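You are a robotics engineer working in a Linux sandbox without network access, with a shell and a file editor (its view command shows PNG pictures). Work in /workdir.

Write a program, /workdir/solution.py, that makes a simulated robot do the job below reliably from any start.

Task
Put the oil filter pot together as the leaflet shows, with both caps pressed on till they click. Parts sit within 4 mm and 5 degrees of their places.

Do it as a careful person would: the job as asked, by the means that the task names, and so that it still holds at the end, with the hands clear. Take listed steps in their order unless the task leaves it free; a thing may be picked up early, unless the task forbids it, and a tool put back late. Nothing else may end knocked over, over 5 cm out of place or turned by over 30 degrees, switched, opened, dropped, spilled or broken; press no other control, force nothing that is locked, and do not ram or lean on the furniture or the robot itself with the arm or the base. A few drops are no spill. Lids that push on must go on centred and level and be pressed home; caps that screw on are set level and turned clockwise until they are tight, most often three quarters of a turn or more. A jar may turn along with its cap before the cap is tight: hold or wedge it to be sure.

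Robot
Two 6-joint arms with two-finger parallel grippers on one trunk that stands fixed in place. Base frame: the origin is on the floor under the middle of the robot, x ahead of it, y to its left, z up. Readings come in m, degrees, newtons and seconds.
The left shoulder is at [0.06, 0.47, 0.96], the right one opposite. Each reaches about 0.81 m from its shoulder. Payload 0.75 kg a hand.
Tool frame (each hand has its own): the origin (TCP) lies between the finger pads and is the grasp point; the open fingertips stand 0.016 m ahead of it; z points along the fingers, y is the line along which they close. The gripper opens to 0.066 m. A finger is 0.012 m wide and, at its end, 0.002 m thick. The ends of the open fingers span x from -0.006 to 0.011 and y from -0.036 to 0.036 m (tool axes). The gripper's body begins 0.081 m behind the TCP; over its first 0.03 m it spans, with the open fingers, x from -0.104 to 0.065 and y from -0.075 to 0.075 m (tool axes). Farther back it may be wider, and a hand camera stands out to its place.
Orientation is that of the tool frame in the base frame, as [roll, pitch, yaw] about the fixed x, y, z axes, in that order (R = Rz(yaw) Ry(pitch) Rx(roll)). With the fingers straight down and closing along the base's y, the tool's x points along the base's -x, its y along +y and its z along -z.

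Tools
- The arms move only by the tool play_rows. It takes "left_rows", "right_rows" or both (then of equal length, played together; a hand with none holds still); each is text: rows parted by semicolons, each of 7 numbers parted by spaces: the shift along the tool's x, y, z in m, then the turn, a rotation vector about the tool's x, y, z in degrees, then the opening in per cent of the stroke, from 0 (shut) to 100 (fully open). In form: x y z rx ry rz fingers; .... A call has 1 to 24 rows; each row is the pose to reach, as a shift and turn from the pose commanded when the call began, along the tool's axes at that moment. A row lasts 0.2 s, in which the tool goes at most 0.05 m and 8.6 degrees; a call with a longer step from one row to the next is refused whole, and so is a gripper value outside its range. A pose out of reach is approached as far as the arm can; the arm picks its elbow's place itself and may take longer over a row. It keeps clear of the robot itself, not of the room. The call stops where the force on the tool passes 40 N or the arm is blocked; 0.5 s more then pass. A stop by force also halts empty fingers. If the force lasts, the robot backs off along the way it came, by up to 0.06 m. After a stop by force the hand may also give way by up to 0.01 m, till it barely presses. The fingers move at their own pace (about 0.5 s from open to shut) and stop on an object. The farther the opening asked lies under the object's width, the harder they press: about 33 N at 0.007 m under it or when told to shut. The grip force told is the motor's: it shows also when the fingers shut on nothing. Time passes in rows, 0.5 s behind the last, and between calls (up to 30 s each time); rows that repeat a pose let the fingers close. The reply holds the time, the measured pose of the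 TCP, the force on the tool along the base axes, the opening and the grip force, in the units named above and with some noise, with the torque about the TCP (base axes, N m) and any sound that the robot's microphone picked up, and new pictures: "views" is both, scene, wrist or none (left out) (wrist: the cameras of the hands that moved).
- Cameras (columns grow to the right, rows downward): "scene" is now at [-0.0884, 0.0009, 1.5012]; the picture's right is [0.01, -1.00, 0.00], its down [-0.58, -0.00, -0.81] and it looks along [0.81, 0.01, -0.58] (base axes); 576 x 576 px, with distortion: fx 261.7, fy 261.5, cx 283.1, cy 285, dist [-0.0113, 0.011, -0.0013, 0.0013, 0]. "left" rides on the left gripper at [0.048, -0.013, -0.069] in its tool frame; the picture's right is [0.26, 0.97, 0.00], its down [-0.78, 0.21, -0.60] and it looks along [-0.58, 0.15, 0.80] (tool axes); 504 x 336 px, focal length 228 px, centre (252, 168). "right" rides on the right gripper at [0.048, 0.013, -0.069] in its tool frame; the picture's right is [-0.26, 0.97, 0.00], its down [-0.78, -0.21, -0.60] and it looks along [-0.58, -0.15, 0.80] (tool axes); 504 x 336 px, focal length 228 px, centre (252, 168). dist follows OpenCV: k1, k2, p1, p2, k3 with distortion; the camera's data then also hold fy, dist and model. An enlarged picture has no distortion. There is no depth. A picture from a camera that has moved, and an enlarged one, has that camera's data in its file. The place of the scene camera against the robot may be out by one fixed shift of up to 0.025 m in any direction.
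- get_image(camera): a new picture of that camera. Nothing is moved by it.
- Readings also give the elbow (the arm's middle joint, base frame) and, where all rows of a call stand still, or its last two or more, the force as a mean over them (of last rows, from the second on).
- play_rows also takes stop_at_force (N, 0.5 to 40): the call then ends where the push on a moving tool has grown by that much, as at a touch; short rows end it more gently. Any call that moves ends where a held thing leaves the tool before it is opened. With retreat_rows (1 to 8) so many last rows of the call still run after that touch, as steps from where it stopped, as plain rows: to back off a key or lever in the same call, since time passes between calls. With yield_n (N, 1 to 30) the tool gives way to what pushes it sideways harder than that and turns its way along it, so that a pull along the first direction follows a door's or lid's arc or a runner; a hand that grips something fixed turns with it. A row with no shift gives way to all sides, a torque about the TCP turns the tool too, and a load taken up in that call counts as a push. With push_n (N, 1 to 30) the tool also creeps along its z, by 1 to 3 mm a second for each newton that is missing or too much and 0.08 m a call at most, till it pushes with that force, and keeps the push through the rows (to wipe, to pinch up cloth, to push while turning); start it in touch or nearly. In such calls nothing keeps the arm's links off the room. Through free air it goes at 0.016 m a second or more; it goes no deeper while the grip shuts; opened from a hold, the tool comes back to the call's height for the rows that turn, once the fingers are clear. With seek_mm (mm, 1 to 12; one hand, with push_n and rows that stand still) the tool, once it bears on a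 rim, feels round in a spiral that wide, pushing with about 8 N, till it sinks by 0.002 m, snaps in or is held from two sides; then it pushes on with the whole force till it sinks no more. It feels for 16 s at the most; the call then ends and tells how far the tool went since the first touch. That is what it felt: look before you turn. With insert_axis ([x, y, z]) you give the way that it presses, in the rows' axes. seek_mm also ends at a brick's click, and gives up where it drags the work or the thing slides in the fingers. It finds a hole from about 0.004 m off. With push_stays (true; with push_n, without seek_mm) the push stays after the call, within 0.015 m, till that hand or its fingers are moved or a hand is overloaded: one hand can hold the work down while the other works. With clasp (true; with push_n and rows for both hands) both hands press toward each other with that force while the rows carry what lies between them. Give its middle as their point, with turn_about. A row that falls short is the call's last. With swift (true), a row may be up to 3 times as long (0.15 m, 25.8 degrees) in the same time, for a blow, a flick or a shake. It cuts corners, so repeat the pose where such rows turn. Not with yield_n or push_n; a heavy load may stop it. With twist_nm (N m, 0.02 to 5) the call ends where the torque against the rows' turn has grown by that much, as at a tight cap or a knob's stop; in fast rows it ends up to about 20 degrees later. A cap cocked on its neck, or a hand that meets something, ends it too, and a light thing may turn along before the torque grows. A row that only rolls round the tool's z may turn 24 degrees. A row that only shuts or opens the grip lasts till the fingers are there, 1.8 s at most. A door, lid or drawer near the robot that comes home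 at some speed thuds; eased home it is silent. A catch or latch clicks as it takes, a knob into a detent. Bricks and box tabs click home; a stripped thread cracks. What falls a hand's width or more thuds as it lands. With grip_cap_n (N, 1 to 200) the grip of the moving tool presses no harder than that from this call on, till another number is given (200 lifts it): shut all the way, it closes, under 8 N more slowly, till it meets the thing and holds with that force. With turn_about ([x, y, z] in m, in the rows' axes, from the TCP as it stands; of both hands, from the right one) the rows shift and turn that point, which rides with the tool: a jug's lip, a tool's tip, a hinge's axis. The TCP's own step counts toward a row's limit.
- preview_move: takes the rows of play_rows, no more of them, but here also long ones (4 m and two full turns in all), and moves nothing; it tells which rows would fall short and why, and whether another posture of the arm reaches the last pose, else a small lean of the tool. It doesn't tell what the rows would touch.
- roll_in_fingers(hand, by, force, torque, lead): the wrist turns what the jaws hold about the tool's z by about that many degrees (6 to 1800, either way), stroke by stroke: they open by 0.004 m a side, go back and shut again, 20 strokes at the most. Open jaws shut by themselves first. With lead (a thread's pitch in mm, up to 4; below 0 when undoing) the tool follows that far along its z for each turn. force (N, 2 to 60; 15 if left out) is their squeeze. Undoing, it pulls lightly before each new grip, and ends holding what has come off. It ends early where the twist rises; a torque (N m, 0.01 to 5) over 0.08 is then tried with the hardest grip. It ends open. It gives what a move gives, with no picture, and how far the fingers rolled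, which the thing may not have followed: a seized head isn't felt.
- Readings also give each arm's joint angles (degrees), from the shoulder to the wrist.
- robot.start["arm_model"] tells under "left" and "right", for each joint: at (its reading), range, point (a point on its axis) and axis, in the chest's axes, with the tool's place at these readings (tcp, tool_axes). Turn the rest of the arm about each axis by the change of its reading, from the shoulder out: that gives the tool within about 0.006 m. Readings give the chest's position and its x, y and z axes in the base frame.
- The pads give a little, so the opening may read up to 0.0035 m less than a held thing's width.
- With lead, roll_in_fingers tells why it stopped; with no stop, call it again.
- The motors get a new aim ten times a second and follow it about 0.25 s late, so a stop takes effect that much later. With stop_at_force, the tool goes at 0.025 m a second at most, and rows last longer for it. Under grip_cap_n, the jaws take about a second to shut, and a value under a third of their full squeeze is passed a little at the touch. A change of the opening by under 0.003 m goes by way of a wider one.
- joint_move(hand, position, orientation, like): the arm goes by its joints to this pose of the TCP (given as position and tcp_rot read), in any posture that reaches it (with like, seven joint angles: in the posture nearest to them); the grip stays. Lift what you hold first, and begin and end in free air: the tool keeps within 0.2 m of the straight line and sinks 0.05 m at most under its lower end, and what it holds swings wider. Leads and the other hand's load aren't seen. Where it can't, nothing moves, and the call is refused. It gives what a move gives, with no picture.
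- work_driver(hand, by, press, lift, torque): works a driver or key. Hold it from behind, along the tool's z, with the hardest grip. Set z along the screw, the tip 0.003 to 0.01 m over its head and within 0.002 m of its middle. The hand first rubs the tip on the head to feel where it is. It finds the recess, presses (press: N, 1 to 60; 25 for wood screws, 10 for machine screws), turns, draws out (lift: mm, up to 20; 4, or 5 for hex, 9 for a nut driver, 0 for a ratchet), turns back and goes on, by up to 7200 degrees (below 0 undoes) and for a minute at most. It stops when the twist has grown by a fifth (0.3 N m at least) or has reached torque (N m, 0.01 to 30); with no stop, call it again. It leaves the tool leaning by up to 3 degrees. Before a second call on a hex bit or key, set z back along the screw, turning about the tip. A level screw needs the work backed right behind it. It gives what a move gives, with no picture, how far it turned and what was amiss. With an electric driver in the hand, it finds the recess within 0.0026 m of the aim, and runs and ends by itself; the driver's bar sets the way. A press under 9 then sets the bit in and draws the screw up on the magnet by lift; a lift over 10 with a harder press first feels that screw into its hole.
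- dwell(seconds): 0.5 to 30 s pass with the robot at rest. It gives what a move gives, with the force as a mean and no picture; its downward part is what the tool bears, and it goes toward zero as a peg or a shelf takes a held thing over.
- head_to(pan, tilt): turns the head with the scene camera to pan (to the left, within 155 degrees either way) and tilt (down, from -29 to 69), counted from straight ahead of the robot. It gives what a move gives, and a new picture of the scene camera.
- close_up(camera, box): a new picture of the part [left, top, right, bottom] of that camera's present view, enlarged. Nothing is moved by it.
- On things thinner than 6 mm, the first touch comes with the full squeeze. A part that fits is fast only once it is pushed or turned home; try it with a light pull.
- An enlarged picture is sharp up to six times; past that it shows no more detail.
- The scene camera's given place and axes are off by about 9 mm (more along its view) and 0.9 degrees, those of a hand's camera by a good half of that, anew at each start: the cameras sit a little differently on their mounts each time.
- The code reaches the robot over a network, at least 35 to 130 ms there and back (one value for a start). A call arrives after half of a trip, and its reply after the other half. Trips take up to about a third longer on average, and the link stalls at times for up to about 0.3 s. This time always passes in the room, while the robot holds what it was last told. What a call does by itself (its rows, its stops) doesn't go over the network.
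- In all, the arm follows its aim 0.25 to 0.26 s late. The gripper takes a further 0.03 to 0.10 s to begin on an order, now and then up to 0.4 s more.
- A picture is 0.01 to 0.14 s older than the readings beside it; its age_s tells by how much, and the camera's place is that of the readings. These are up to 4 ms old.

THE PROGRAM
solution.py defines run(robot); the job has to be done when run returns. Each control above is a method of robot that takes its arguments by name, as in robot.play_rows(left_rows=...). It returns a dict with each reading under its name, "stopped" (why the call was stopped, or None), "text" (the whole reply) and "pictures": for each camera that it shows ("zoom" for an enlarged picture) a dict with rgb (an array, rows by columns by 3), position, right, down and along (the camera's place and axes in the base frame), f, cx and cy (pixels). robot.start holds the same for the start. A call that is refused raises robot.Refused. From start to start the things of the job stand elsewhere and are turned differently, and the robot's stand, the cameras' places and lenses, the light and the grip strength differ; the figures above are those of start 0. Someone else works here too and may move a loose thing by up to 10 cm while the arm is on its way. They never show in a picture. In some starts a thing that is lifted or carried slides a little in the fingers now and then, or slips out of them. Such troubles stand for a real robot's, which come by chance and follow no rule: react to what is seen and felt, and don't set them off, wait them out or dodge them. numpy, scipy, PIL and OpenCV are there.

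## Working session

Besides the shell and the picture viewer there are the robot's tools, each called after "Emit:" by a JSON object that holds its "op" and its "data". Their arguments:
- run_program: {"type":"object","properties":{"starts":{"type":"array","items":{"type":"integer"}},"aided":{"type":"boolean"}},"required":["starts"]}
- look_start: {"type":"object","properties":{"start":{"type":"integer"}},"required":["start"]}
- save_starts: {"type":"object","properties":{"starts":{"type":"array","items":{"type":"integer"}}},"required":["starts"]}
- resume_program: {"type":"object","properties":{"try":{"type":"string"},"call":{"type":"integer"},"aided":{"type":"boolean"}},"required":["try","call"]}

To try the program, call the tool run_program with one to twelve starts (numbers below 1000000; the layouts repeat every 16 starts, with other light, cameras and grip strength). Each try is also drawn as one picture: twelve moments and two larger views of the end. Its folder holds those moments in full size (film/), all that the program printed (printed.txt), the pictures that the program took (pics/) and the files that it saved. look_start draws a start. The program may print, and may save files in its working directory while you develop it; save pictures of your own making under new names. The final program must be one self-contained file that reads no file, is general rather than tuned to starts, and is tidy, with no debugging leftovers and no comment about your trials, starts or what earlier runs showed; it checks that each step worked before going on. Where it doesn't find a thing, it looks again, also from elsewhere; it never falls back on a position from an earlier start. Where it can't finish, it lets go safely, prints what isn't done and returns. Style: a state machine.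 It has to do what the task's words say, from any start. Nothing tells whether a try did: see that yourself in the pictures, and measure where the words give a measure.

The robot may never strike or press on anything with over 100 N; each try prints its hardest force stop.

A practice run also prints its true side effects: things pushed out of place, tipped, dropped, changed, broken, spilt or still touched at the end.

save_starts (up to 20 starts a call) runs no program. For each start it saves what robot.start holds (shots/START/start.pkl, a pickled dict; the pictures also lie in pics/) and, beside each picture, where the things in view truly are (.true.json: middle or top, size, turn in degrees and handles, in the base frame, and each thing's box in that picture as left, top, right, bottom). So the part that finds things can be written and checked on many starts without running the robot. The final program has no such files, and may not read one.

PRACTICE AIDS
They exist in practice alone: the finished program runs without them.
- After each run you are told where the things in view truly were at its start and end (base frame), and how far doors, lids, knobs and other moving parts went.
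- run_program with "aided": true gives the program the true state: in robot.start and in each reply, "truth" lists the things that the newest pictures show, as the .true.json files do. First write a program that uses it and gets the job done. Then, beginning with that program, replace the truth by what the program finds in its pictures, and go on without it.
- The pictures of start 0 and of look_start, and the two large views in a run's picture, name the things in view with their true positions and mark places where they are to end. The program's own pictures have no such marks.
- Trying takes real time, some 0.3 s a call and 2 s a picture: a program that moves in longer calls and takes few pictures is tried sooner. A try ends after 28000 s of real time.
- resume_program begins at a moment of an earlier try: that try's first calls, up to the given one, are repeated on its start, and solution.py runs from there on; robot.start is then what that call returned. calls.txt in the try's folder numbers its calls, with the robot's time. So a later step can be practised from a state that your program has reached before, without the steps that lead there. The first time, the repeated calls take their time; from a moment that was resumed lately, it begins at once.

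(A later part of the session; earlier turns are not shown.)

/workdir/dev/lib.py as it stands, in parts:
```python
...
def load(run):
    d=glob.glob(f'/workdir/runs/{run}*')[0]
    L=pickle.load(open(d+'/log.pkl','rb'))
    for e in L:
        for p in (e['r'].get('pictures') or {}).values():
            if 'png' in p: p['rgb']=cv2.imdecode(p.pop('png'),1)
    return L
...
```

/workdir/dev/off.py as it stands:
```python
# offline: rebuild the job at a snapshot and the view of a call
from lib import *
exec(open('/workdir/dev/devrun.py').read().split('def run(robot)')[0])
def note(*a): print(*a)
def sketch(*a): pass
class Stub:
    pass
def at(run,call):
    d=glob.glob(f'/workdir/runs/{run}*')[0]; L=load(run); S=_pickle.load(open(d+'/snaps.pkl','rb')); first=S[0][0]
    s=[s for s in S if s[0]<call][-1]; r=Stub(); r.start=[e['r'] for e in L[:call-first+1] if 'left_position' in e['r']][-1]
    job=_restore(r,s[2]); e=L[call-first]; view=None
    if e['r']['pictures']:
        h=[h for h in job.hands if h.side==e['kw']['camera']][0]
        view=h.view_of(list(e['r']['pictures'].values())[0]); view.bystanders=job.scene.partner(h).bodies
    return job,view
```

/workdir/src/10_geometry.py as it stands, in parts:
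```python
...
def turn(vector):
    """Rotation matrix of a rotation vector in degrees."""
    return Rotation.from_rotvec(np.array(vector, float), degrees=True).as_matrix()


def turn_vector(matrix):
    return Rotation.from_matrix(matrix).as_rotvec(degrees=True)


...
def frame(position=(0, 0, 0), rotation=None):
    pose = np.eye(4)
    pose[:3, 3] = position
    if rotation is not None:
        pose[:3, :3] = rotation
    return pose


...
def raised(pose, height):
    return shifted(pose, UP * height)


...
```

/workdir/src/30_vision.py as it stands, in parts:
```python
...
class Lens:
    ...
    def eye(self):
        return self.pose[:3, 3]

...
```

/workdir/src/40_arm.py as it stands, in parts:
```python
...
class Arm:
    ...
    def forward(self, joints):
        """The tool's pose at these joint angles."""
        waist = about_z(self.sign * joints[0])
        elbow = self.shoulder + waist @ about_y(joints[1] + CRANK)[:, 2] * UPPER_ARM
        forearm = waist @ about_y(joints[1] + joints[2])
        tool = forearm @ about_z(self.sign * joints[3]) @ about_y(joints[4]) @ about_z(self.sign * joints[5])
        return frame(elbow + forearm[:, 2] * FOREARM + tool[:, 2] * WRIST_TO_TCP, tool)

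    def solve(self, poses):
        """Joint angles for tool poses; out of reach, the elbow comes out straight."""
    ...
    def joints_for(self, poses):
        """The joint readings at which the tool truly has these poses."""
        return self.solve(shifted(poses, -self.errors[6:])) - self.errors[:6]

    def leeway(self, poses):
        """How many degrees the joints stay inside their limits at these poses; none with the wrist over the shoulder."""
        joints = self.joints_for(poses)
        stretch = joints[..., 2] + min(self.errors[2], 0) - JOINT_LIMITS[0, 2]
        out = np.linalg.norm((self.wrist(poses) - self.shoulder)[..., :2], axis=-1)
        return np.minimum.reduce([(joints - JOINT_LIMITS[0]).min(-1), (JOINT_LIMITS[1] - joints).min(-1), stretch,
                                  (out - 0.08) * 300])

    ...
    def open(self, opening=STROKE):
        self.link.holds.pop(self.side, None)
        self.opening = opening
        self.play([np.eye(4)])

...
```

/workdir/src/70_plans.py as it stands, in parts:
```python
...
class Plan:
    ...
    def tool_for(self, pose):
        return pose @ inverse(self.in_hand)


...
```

View /workdir/runs/020_start1/film.png

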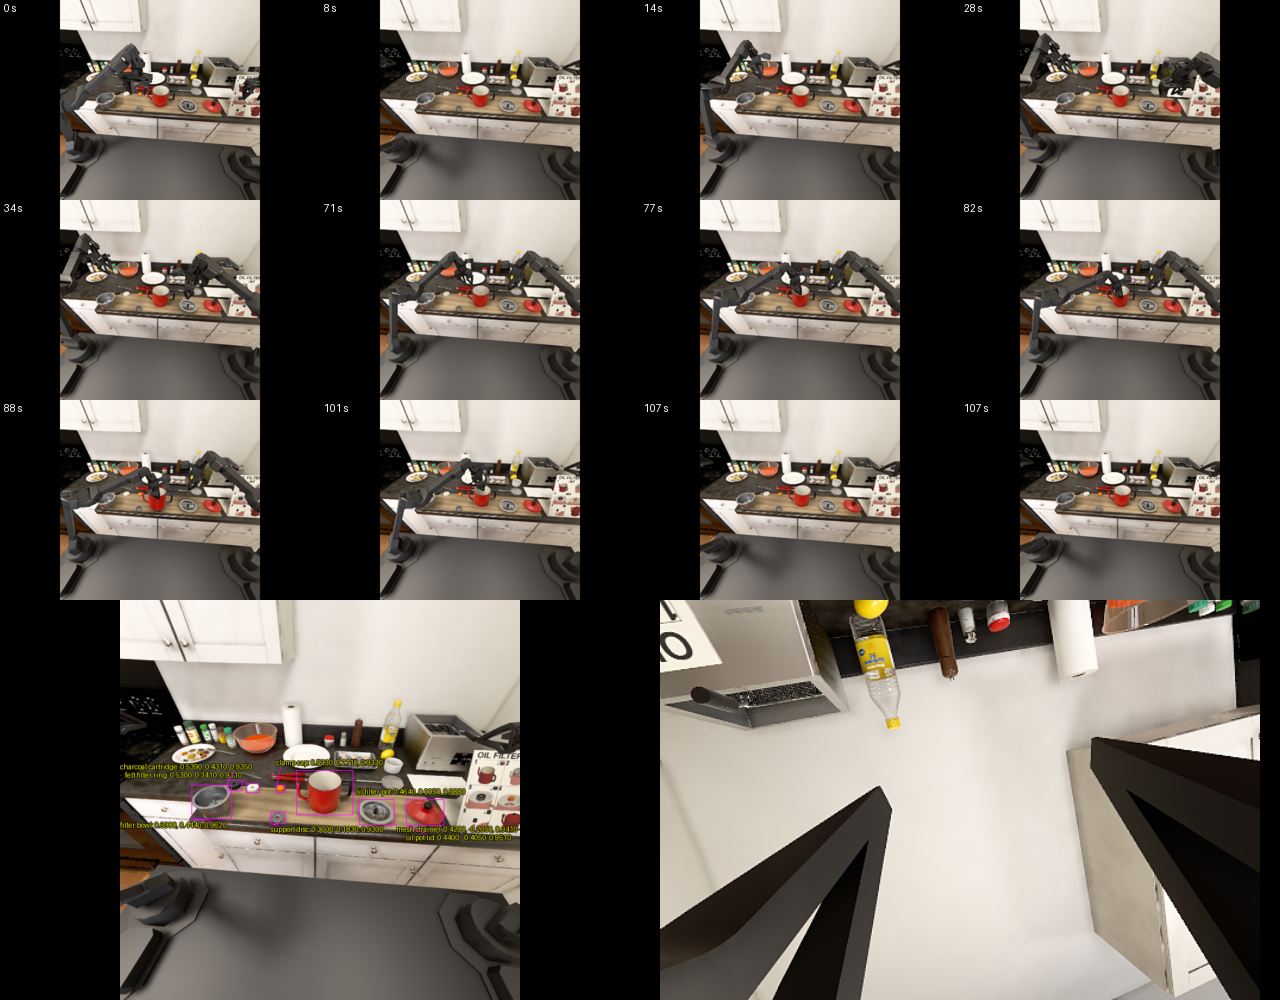

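```bash
cd /workdir/dev && export OMP_NUM_THREADS=1 OPENBLAS_NUM_THREADS=1; cat > tr.py <<'P'
# tr.py RUN FROM TO: commanded vs measured joints
from off import *
d=glob.glob(f'/workdir/runs/{sys.argv[1]}*')[0]; L=load(sys.argv[1]); first=pickle.load(open(d+'/snaps.pkl','rb'))[0][0]
for c in range(int(sys.argv[2]),int(sys.argv[3])+1):
    e=L[c-first]; r=e['r']
    if e['name']!='play_rows': continue
    s='left' if 'left_rows' in e['kw'] else 'right'; rows=e['kw'][s+'_rows'].split(';')
    print(c,e['tag'],s,len(rows),{k:v for k,v in e['kw'].items() if 'rows' not in k},'last',np.array(rows[-1].split(),float).round(3))
    print('    ',r[s+'_position'],r[s+'_tcp_rot'],np.delete(r[s+'_joint angles'],2),'F',r[s+'_ft_force'],r[s+'_finger_gap'],r['stopped'],r.get('heard'),[(k,r[k]) for k in r if 'short' in k or 'reach' in k])
P
python3 tr.py 020 33 46; python3 tr.py 019 36 42; python3 - <<'P'
from off import *
job,_=at('020',36); p=job.plan; h=p.hand; print(h.errors, h.slack); g=raised(p.tool_for(p.goal),.025); print(g, h.joints_for(g), h.leeway(g), h.joints)
print(load('020')[36]['r']['text'])
P
```

```text
33 GRASP left 3 {} last [ 0.004  0.     0.006  0.26   0.693  0.047 45.455]
     [0.3949, 0.0021, 1.042] [178.3, 26.3, 98.3] [ 50.3  28.8  56.1  12.4  71.9 -32.5] F [-0.5, -1.3, 1.9] 0.03 None None []
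34 GRASP left 1 {} last [0. 0. 0. 0. 0. 0. 0.]
     [0.3951, 0.0022, 1.0417] [178.2, 26.2, 98.2] [ 50.4  28.8  56.1  12.3  71.9 -32.4] F [-1.4, 1.6, 2.5] 0.0032 None None []
35 GRASP left 4 {} last [-0.013  0.001 -0.025 -0.182 -0.208 -0.074  0.   ]
     [0.395, 0.0049, 1.054] [179.2, 24.5, 99.3] [ 50.3  30.3  50.7  11.7  77.4 -30.6] F [-4.4, 6.8, -11.5] 0.0032 None None []
36 SET_DOWN left 4 {} last [ 0.022 -0.048 -0.037 -1.437 -2.544  1.401  0.   ]
     [0.3483, 0.0231, 1.0427] [178.4, 23.8, 96.9] [ 53.4  19.9  69.5  10.8  69.2 -31.3] F [13.1, -18.3, -3.4] 0.003 None None []
37 SET_DOWN left 3 {} last [-0.004 -0.004 -0.026 -1.147 -2.272 -0.976  0.   ]
     [0.3478, 0.024, 1.0419] [178.2, 23.8, 97.2] [ 53.5  19.5  70.1  10.5  68.8 -30.9] F [-2.8, 3.8, -4.7] 0.003 stopped in row 3 (left hand): the arm was blocked; the commanded pose is now the measured one None []
38 SET_DOWN left 6 {} last [-0.02   0.003 -0.036  0.478  0.866 -0.333  0.   ]
     [0.3491, 0.0227, 1.0724] [-179.7, 21.9, 99.1] [ 53.3  22.3  59.4  10.3  79.  -27.9] F [-4.8, 6.5, -13.0] 0.0038 None None []
39 SET_DOWN left 3 {} last [ 0.007 -0.007 -0.008 -2.449 -5.249  1.238  0.   ]
     [0.3462, 0.0239, 1.0466] [178.5, 24.1, 98.1] [ 53.6  19.2  69.8  10.5  69.2 -29.8] F [11.3, -16.3, -3.7] 0.0028 None None []
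40 GIVE_UP right 15 {} last [  0.158   0.084  -0.23   38.557 -45.148  47.913 100.   ]
     [0.2904, -0.365, 1.3201] [176.2, 64.4, -163.1] [ 32.8 -43.   94.7 -11.6  64.9  11.8] F [0.4, 1.9, 4.0] 0.066 None None []
41 GIVE_UP left 5 {} last [-0.051  0.054  0.012 -4.419 -0.956 -9.83   0.   ]
     [0.4004, -0.0133, 1.093] [178.2, 28.5, 109.0] [ 52.5  32.4  40.7   7.1  79.2 -17.8] F [-6.9, 8.5, -14.7] 0.0042 None None []
42 GIVE_UP left 3 {} last [ 0.008 -0.     0.026  0.341  2.28   0.942  0.   ]
     [0.4049, -0.0176, 1.0693] [178.5, 26.3, 108.9] [ 52.5  35.1  40.    6.8  79.5 -18. ] F [-1.5, 1.4, -8.7] 0.0042 None None []
43 GIVE_UP left 3 {} last [ 0.002 -0.002 -0.002 -0.577 -1.464  0.95   0.   ]
     [0.4044, -0.0207, 1.0487] [177.5, 26.0, 106.7] [ 52.8  34.5  45.    6.6  75.2 -20.2] F [8.8, -12.5, -2.5] 0.0032 None None []
44 GIVE_UP left 3 {'stop_at_force': 7} last [ 0.007  0.001  0.006 -0.047 -0.402 -1.416  0.   ]
     [0.4018, -0.0181, 1.0474] [177.2, 27.0, 106.9] [ 52.8  32.2  49.6   6.7  72.  -20.2] F [7.3, -10.5, -3.3] 0.003 None None []
45 GIVE_UP left 1 {} last [ 0.     0.     0.     0.     0.     0.    45.455]
     [0.4044, -0.0145, 1.0573] [176.8, 28.0, 107.2] [ 52.4  31.1  49.8   6.8  71.7 -20.2] F [2.3, -3.9, 0.5] 0.03 None None []
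46 GIVE_UP left 7 {} last [-0.014  0.003 -0.047  0.321  0.962 -0.317 45.455]
     [0.3988, -0.0019, 1.1208] [176.6, 28.9, 107.1] [ 52.   31.4  37.    6.7  83.3 -19.1] F [-4.8, 5.9, -3.8] 0.03 None None []
36 GRASP left 3 {} last [-0.001  0.003 -0.004  0.009  0.029  0.001 45.455]
     [0.3948, 0.0027, 1.0451] [178.5, 26.0, 98.5] [ 50.3  29.   55.1  12.4  73.  -32.1] F [-4.6, 4.6, -2.1] 0.03 None None []
37 GRASP left 1 {} last [0. 0. 0. 0. 0. 0. 0.]
     [0.3949, 0.0027, 1.0452] [178.6, 25.9, 98.5] [ 50.3  29.1  54.8  12.3  73.3 -32.1] F [-4.6, 5.0, -0.4] 0.0028 None None []
38 GRASP left 4 {} last [-0.011  0.001 -0.023 -0.076  0.018 -0.181  0.   ]
     [0.3968, 0.0052, 1.0583] [179.7, 24.5, 99.5] [ 50.   31.   48.8  12.1  78.9 -30.6] F [-6.2, 7.2, -11.3] 0.0032 None None []
39 SET_DOWN left 4 {} last [ 0.024 -0.05  -0.034 -1.753 -2.325  1.582  0.   ]
     [0.3439, 0.0291, 1.0624] [178.3, 25.3, 98.6] [ 53.4  17.2  70.1  10.6  69.7 -29.3] F [5.6, -7.0, -5.7] 0.004 None None []
40 SET_DOWN left 3 {} last [ 0.004  0.001  0.004 -0.247 -0.707  0.469  0.   ]
     [0.3423, 0.0298, 1.0594] [178.0, 26.2, 98.3] [ 53.4  16.2  72.5  11.1  67.4 -30. ] F [4.4, -6.4, -4.8] 0.0036 None None []
41 SET_DOWN left 5 {'stop_at_force': 7} last [0.013 0.002 0.028 0.446 1.482 0.101 0.   ]
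     [0.3414, 0.0287, 1.0456] [176.9, 26.9, 96.5] [ 53.6  15.8  75.9  11.5  63.7 -32.1] F [-0.8, -0.4, -1.9] 0.0028 None None []
42 SET_DOWN left 1 {} last [ 0.     0.     0.     0.     0.     0.    45.455]
     [0.345, 0.031, 1.0461] [176.4, 26.7, 96.2] [ 53.2  15.8  75.9  11.2  63.7 -32.6] F [0.9, -0.2, -0.2] 0.0298 None None []
[-0.85102616  0.50403622 -0.69527379  1.11799425  2.24542439  0.61655543  0.00024934  0.00003677 -0.00064936] [ 1.  1. -1. -1.  1.  1.]
[[-0.15462732  0.98541355  0.0710671   0.34391899]
 [ 0.89401097  0.1701759  -0.414469    0.03443659]
 [-0.42051728 -0.00055346 -0.90728436  1.0654983 ]
 [ 0.          0.          0.          1.        ]] [ 53.47992839  16.37276831  70.43445981  10.75826339  69.1933039  -29.78583559] 38.42918601403335 [ 53.40242733  19.75722303  69.61196069  10.79687751  69.22981585 -31.29127433]
time_s: 85.3
left_position: [0.3483, 0.0231, 1.0427]
left_tcp_rot: [178.4, 23.8, 96.9]
left_ft_force: [13.1, -18.3, -3.4]
left_ft_torque: [0.14, -0.07, -0.09]
left_finger_gap: 0.003
left_finger_force: 23.4
left_joint angles: [53.4, 19.9, 0.0, 69.5, 10.8, 69.2, -31.3]
left_elbow: [0.154, 0.343, 1.222]
right_position: [0.4113, -0.1684, 1.1386]
right_tcp_rot: [179.7, 15.3, -100.2]
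right_ft_force: [-0.5, -1.1, 0.4]
right_ft_torque: [-0.05, -0.03, -0.01]
right_finger_gap: 0.066
right_finger_force: 0.0
right_joint angles: [36.0, 16.4, 0.0, 54.1, 10.8, 98.5, -41.2]
right_elbow: [0.175, -0.3869, 1.2309]
left joints allow a turn about the tool's z of: [140.0, -200.0]
chest position: [0.0001, -0.0003, 0.96]
chest axes: [[1.0, 0.0, -0.0001], [0.0, 1.0, 0.0], [0.0001, 0.0, 1.0]]
head pan, tilt: [4.9, 41.8]
```

```bash
cd /workdir/dev && export OMP_NUM_THREADS=1 OPENBLAS_NUM_THREADS=1; cat > cmd.py <<'P'
# cmd.py RUN SIDE FROM TO: true commanded joints against measured ones, and joint torques from the force reading
from off import *
L=load(sys.argv[1]); s=sys.argv[2]; job,_=at(sys.argv[1],30); h=[h for h in job.hands if h.side==s][0]
def meas(r):
    job.link.readings=r; return h.reading
C=meas(L[0]['r'])
for c,e in enumerate(L):
    r=e['r']
    if e['name']!='play_rows' or s+'_rows' not in e['kw']: continue
    row=np.array(e['kw'][s+'_rows'].split(';')[-1].split(),float); C=C@frame(row[:3],turn(row[3:6])); M=meas(r); q=h.solve(M)
    W=np.r_[r[s+'_ft_force'],r[s+'_ft_torque']]
    J=np.array([np.r_[(h.forward(q+d)-M)[:3,3],np.radians(turn_vector(h.forward(q+d)[:3,:3]@M[:3,:3].T))]/np.radians(.01) for d in np.eye(6)*.01]) if 0 else None
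    P0=h.forward(q); J=np.array([np.r_[(h.forward(q+d)-P0)[:3,3],np.radians(turn_vector(h.forward(q+d)[:3,:3]@P0[:3,:3].T))]/np.radians(.01) for d in np.eye(6)*.01])
    if int(sys.argv[3])<=c<=int(sys.argv[4]): print(c,e['tag'][:5],'q',q.round(1),'lag',(q-h.solve(C)).round(1),'tau',(J@W).round(2),'dz %.1f'%((M-C)[2,3]*1000),r['stopped'] or '')
    if r['stopped']: C=M
P
python3 cmd.py 020 left 27 47; python3 cmd.py 019 left 30 66
```

```text
27 APPRO q [ 49.7  29.4  43.1  11.   84.1 -30.3] lag [-0.3 -0.4  0.3  0.3  0.1  0.1] tau [ 0.19 -0.6  -0.43  0.15 -0.06 -0.02] dz 2.3 
29 GRASP q [ 49.7  29.1  46.6  11.6  81.5 -30.9] lag [-0.3  1.7 -1.2 -0.3  0.9 -0. ] tau [-0.51 -0.24 -2.   -0.06 -1.94 -0.02] dz -10.9 
30 GRASP q [ 49.8  28.1  48.   12.1  80.4 -30.8] lag [-0.2  1.5 -0.7 -0.3  0.7 -0.1] tau [-0.6  -0.62 -2.24 -0.08 -1.95  0.  ] dz -11.3 
31 GRASP q [ 49.8  28.1  51.5  12.3  77.2 -31.3] lag [-0.3  1.5 -0.5 -0.1  0.7  0.1] tau [-0.33 -0.31 -2.08 -0.03 -1.87 -0.06] dz -12.2 
32 GRASP q [ 50.4  28.1  55.8  12.4  72.  -32. ] lag [-0.3 -0.4 -0.2 -0.   0.1  0.2] tau [-0.14 -1.05 -0.93  0.01 -0.32 -0.02] dz 4.6 
33 GRASP q [ 50.4  28.7  56.1  12.4  72.  -32.4] lag [-0.3 -0.1 -0.4  0.1  0.3  0. ] tau [ 0.66 -1.   -0.79  0.25 -0.22 -0.01] dz 3.5 
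34 GRASP q [ 50.3  28.8  56.1  12.3  71.9 -32.4] lag [-0.3 -0.1 -0.4  0.   0.3  0. ] tau [ 0.07 -1.71 -0.72  0.03  0.09 -0.01] dz 3.2 
35 GRASP q [ 50.3  30.2  50.9  11.7  77.3 -30.6] lag [-0.3  0.3  1.4 -0.2  0.1  0.4] tau [-0.28  5.84  5.36 -0.32  2.33  0.15] dz -12.4 
36 SET_D q [ 53.4  19.8  69.6  10.8  69.2 -31.3] lag [-0.4  5.3 -0.6 -0.1  0.8 -0.9] tau [-0.49  3.73 -2.7  -0.19 -3.85 -0.12] dz -45.3 
37 SET_D q [ 53.5  19.4  70.3  10.5  68.7 -30.9] lag [-0.4  8.3 -0.8 -0.3  0.3 -2.1] tau [ 0.18  1.87  2.38 -0.22  0.99 -0.08] dz -71.0 stopped in row 3 (left hand): the arm was blocked; the commanded pose is now the measured one
38 SET_D q [ 53.4  22.2  59.6  10.3  78.9 -27.9] lag [-0.1  0.3  1.2  0.3 -0.1  1. ] tau [0.29 6.08 5.94 0.07 2.44 0.16] dz -10.5 
39 SET_D q [ 53.6  19.1  69.9  10.5  69.2 -29.8] lag [ 0.1  4.4 -0.  -0.2  0.3  1.2] tau [-0.35  3.85 -1.95  0.01 -3.22  0.02] dz -41.0 
41 GIVE_ q [ 52.5  32.3  40.8   7.1  79.2 -17.8] lag [ 0.1  0.5  1.1  0.2 -0.1  1.4] tau [0.46 7.27 6.59 0.28 3.32 0.22] dz -11.7 
42 GIVE_ q [ 52.5  35.1  39.9   6.8  79.6 -18. ] lag [-0.2  1.  -0.3  0.4  0.9  2.1] tau [0.26 5.21 3.71 0.39 1.33 0.24] dz -9.3 
43 GIVE_ q [ 52.8  34.4  45.2   6.6  75.1 -20.2] lag [ 0.   3.2 -0.5  0.2  0.5  1.1] tau [-0.05  3.   -0.81  0.11 -2.4   0.11] dz -30.5 
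44 GIVE_ q [ 52.9  32.2  49.5   6.7  72.1 -20.1] lag [ 0.5  2.7 -0.9 -0.2  0.8  0.5] tau [ 0.12  3.32 -0.21  0.06 -1.75 -0.03] dz -23.5 
45 GIVE_ q [ 52.4  31.   49.9   6.8  71.6 -20.2] lag [ 0.   1.5 -0.4 -0.   0.3  0.4] tau [ 0.22  0.27 -0.65  0.05 -0.71  0.  ] dz -13.6 
46 GIVE_ q [ 52.   31.4  37.    6.7  83.3 -19.1] lag [ 0.1 -0.4  0.4 -0.  -0.5  0.3] tau [ 0.24  0.87  1.79 -0.03  1.58 -0.  ] dz 1.9 
47 WITHD q [-39.5 -37.2  98.5  50.1  73.2 -48. ] lag [-3.4 -0.1  1.5  3.   1.5 -1.8] tau [-0.29  0.1  -1.03  0.23 -0.77 -0.01] dz -6.0 
31 APPRO q [ 49.7  29.5  42.9  11.5  84.2 -30. ] lag [-0.1 -0.1  0.3 -0.2 -0.1  0. ] tau [0.56 0.49 1.39 0.03 1.25 0.  ] dz -0.5 
32 GRASP q [ 49.7  29.1  46.   12.2  81.9 -30.6] lag [-0.1  1.3 -0.2 -0.2  0.3  0. ] tau [ 0.12 -0.84 -2.23  0.15 -1.88 -0.02] dz -12.0 
33 GRASP q [ 49.8  29.3  48.6  12.2  79.2 -31. ] lag [-0.3  1.9 -1.5 -0.2  1.3  0.2] tau [ 0.11 -0.76 -2.12  0.16 -1.74  0.  ] dz -11.1 
34 GRASP q [ 50.4  28.8  54.7  12.4  73.1 -32. ] lag [-0.2  1.4 -0.9 -0.2  0.9  0.2] tau [-0.37 -0.49 -1.97 -0.   -1.58 -0.01] dz -9.5 
35 GRASP q [ 50.5  28.7  55.8  12.3  72.  -32. ] lag [-0.  -0.2 -0.1 -0.2  0.1  0.3] tau [-0.33 -0.03  0.15 -0.09  0.11  0.01] dz 2.5 
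36 GRASP q [ 50.3  29.   55.   12.4  73.1 -32.1] lag [ 0.1 -0.2  0.3 -0.2  0.2  0.3] tau [ 0.58  0.54  1.64  0.01  1.25 -0.01] dz -0.3 
37 GRASP q [ 50.3  29.1  54.8  12.3  73.3 -32.1] lag [ 0.1 -0.1  0.  -0.3  0.4  0.4] tau [ 0.33 -0.57  0.93 -0.08  1.04  0.04] dz -0.2 
38 GRASP q [ 50.   30.9  48.8  12.1  79.  -30.6] lag [-0.2  0.7  0.7 -0.1  0.7  0.4] tau [ 0.48  5.61  5.44 -0.12  2.65  0.09] dz -12.1 
39 SET_D q [ 53.5  17.1  70.2  10.6  69.7 -29.2] lag [-0.2  2.8 -0.1 -0.1  1.1  1. ] tau [-0.45  4.15  0.91  0.08 -0.97  0.15] dz -26.5 
40 SET_D q [ 53.4  16.1  72.5  11.1  67.4 -29.9] lag [ 0.1  2.6 -0.2 -0.1  1.1  1.6] tau [-0.18  3.67  0.89  0.1  -0.65  0.21] dz -23.9 
41 SET_D q [ 53.6  15.7  76.   11.5  63.7 -32.1] lag [0.4 0.6 0.3 0.3 0.3 0.5] tau [0.39 0.86 0.64 0.16 0.07 0.08] dz -7.5 
42 SET_D q [ 53.2  15.7  75.8  11.2  63.8 -32.6] lag [ 0.1  0.6  0.2 -0.1  0.5  0. ] tau [-0.39  0.18 -0.03 -0.05 -0.11  0.07] dz -7.0 
43 SET_D q [ 52.5  12.9  67.4  10.8  73.8 -31.2] lag [ 0.2  0.9  0.8  0.1 -0.  -0.2] tau [ 0.1   0.88  0.45  0.01 -0.13  0.02] dz -12.8 
44 SEARC q [ 68.6  15.5  55.1 -24.7  88.   48. ] lag [ 0.  -0.3  0.5  0.2 -0.1  0. ] tau [-0.07 -0.08  0.87  0.17  0.93  0.01] dz -0.6 
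49 SEARC q [-39.7 -37.2  98.4  50.1  73.3 -47.7] lag [-2.5  0.6 -0.   1.9  1.6 -0.8] tau [-0.06 -0.31 -1.11  0.36 -0.45  0.05] dz -1.6 
52 APPRO q [  6.9 -20.3 118.4  -3.   60.5   5.3] lag [-0.8 -0.7  0.2  1.5  0.  -1.4] tau [-0.29 -0.45 -0.49 -0.16  0.01 -0.  ] dz 2.2 
54 GRASP q [  6.3 -20.8 120.2  -2.9  58.2   5.8] lag [-0.6  0.4 -0.   1.1  0.3 -0.9] tau [ 0.04 -0.21 -1.55  0.04 -0.76  0.02] dz -3.0 
55 GRASP q [  6.2 -18.7 122.9  -2.9  53.9   5.3] lag [-0.4 -0.5  0.1  0.8  0.2 -0.7] tau [ 0.09 -0.74 -1.08 -0.03 -0.21 -0.03] dz 1.9 
56 GRASP q [  6.2 -16.3 126.1  -2.5  47.8   5.4] lag [-0.2 -0.4  0.   0.9  0.  -0.7] tau [ 0.18 -0.37 -0.49  0.03 -0.04 -0.03] dz 1.8 
57 GRASP q [  5.9 -16.1 126.7  -2.4  47.2   5.3] lag [-0.3 -0.3  0.2  1.3 -0.1 -0.9] tau [ 0.07 -0.34 -0.54 -0.02 -0.06 -0.02] dz 0.9 
58 GRASP q [  5.9 -16.  126.8  -2.3  47.2   5.3] lag [-0.4 -0.3  0.2  1.3 -0.1 -0.9] tau [-0.05 -0.99 -1.22 -0.11 -0.21 -0.03] dz 0.3 
59 GRASP q [  5.9 -18.  123.6  -2.4  52.5   5. ] lag [-0.5  0.6  1.1  1.2 -0.2 -1. ] tau [ 0.3   1.03  1.07  0.14  0.07 -0.01] dz -10.4 
60 CARRY q [51.5 35.2 27.7 -1.2 96.  -2. ] lag [-0.1  0.5 -0.7  0.3  0.7  0.1] tau [-0.26  0.   -0.17 -0.1  -0.2  -0.02] dz -1.4 
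64 ALIGN q [51.5 28.8 41.7 -0.7 88.2 -1.7] lag [-0.1  1.3  0.3 -0.2  0.3 -0.1] tau [-0.38 -0.22 -2.03 -0.19 -2.11 -0.01] dz -14.3 
65 ALIGN q [51.5 28.5 42.8 -0.1 86.8 -1.5] lag [-0.1  1.5 -0.5 -0.1  0.7 -0. ] tau [ 0.55 -0.04 -1.78  0.16 -1.91 -0.03] dz -12.8 
```

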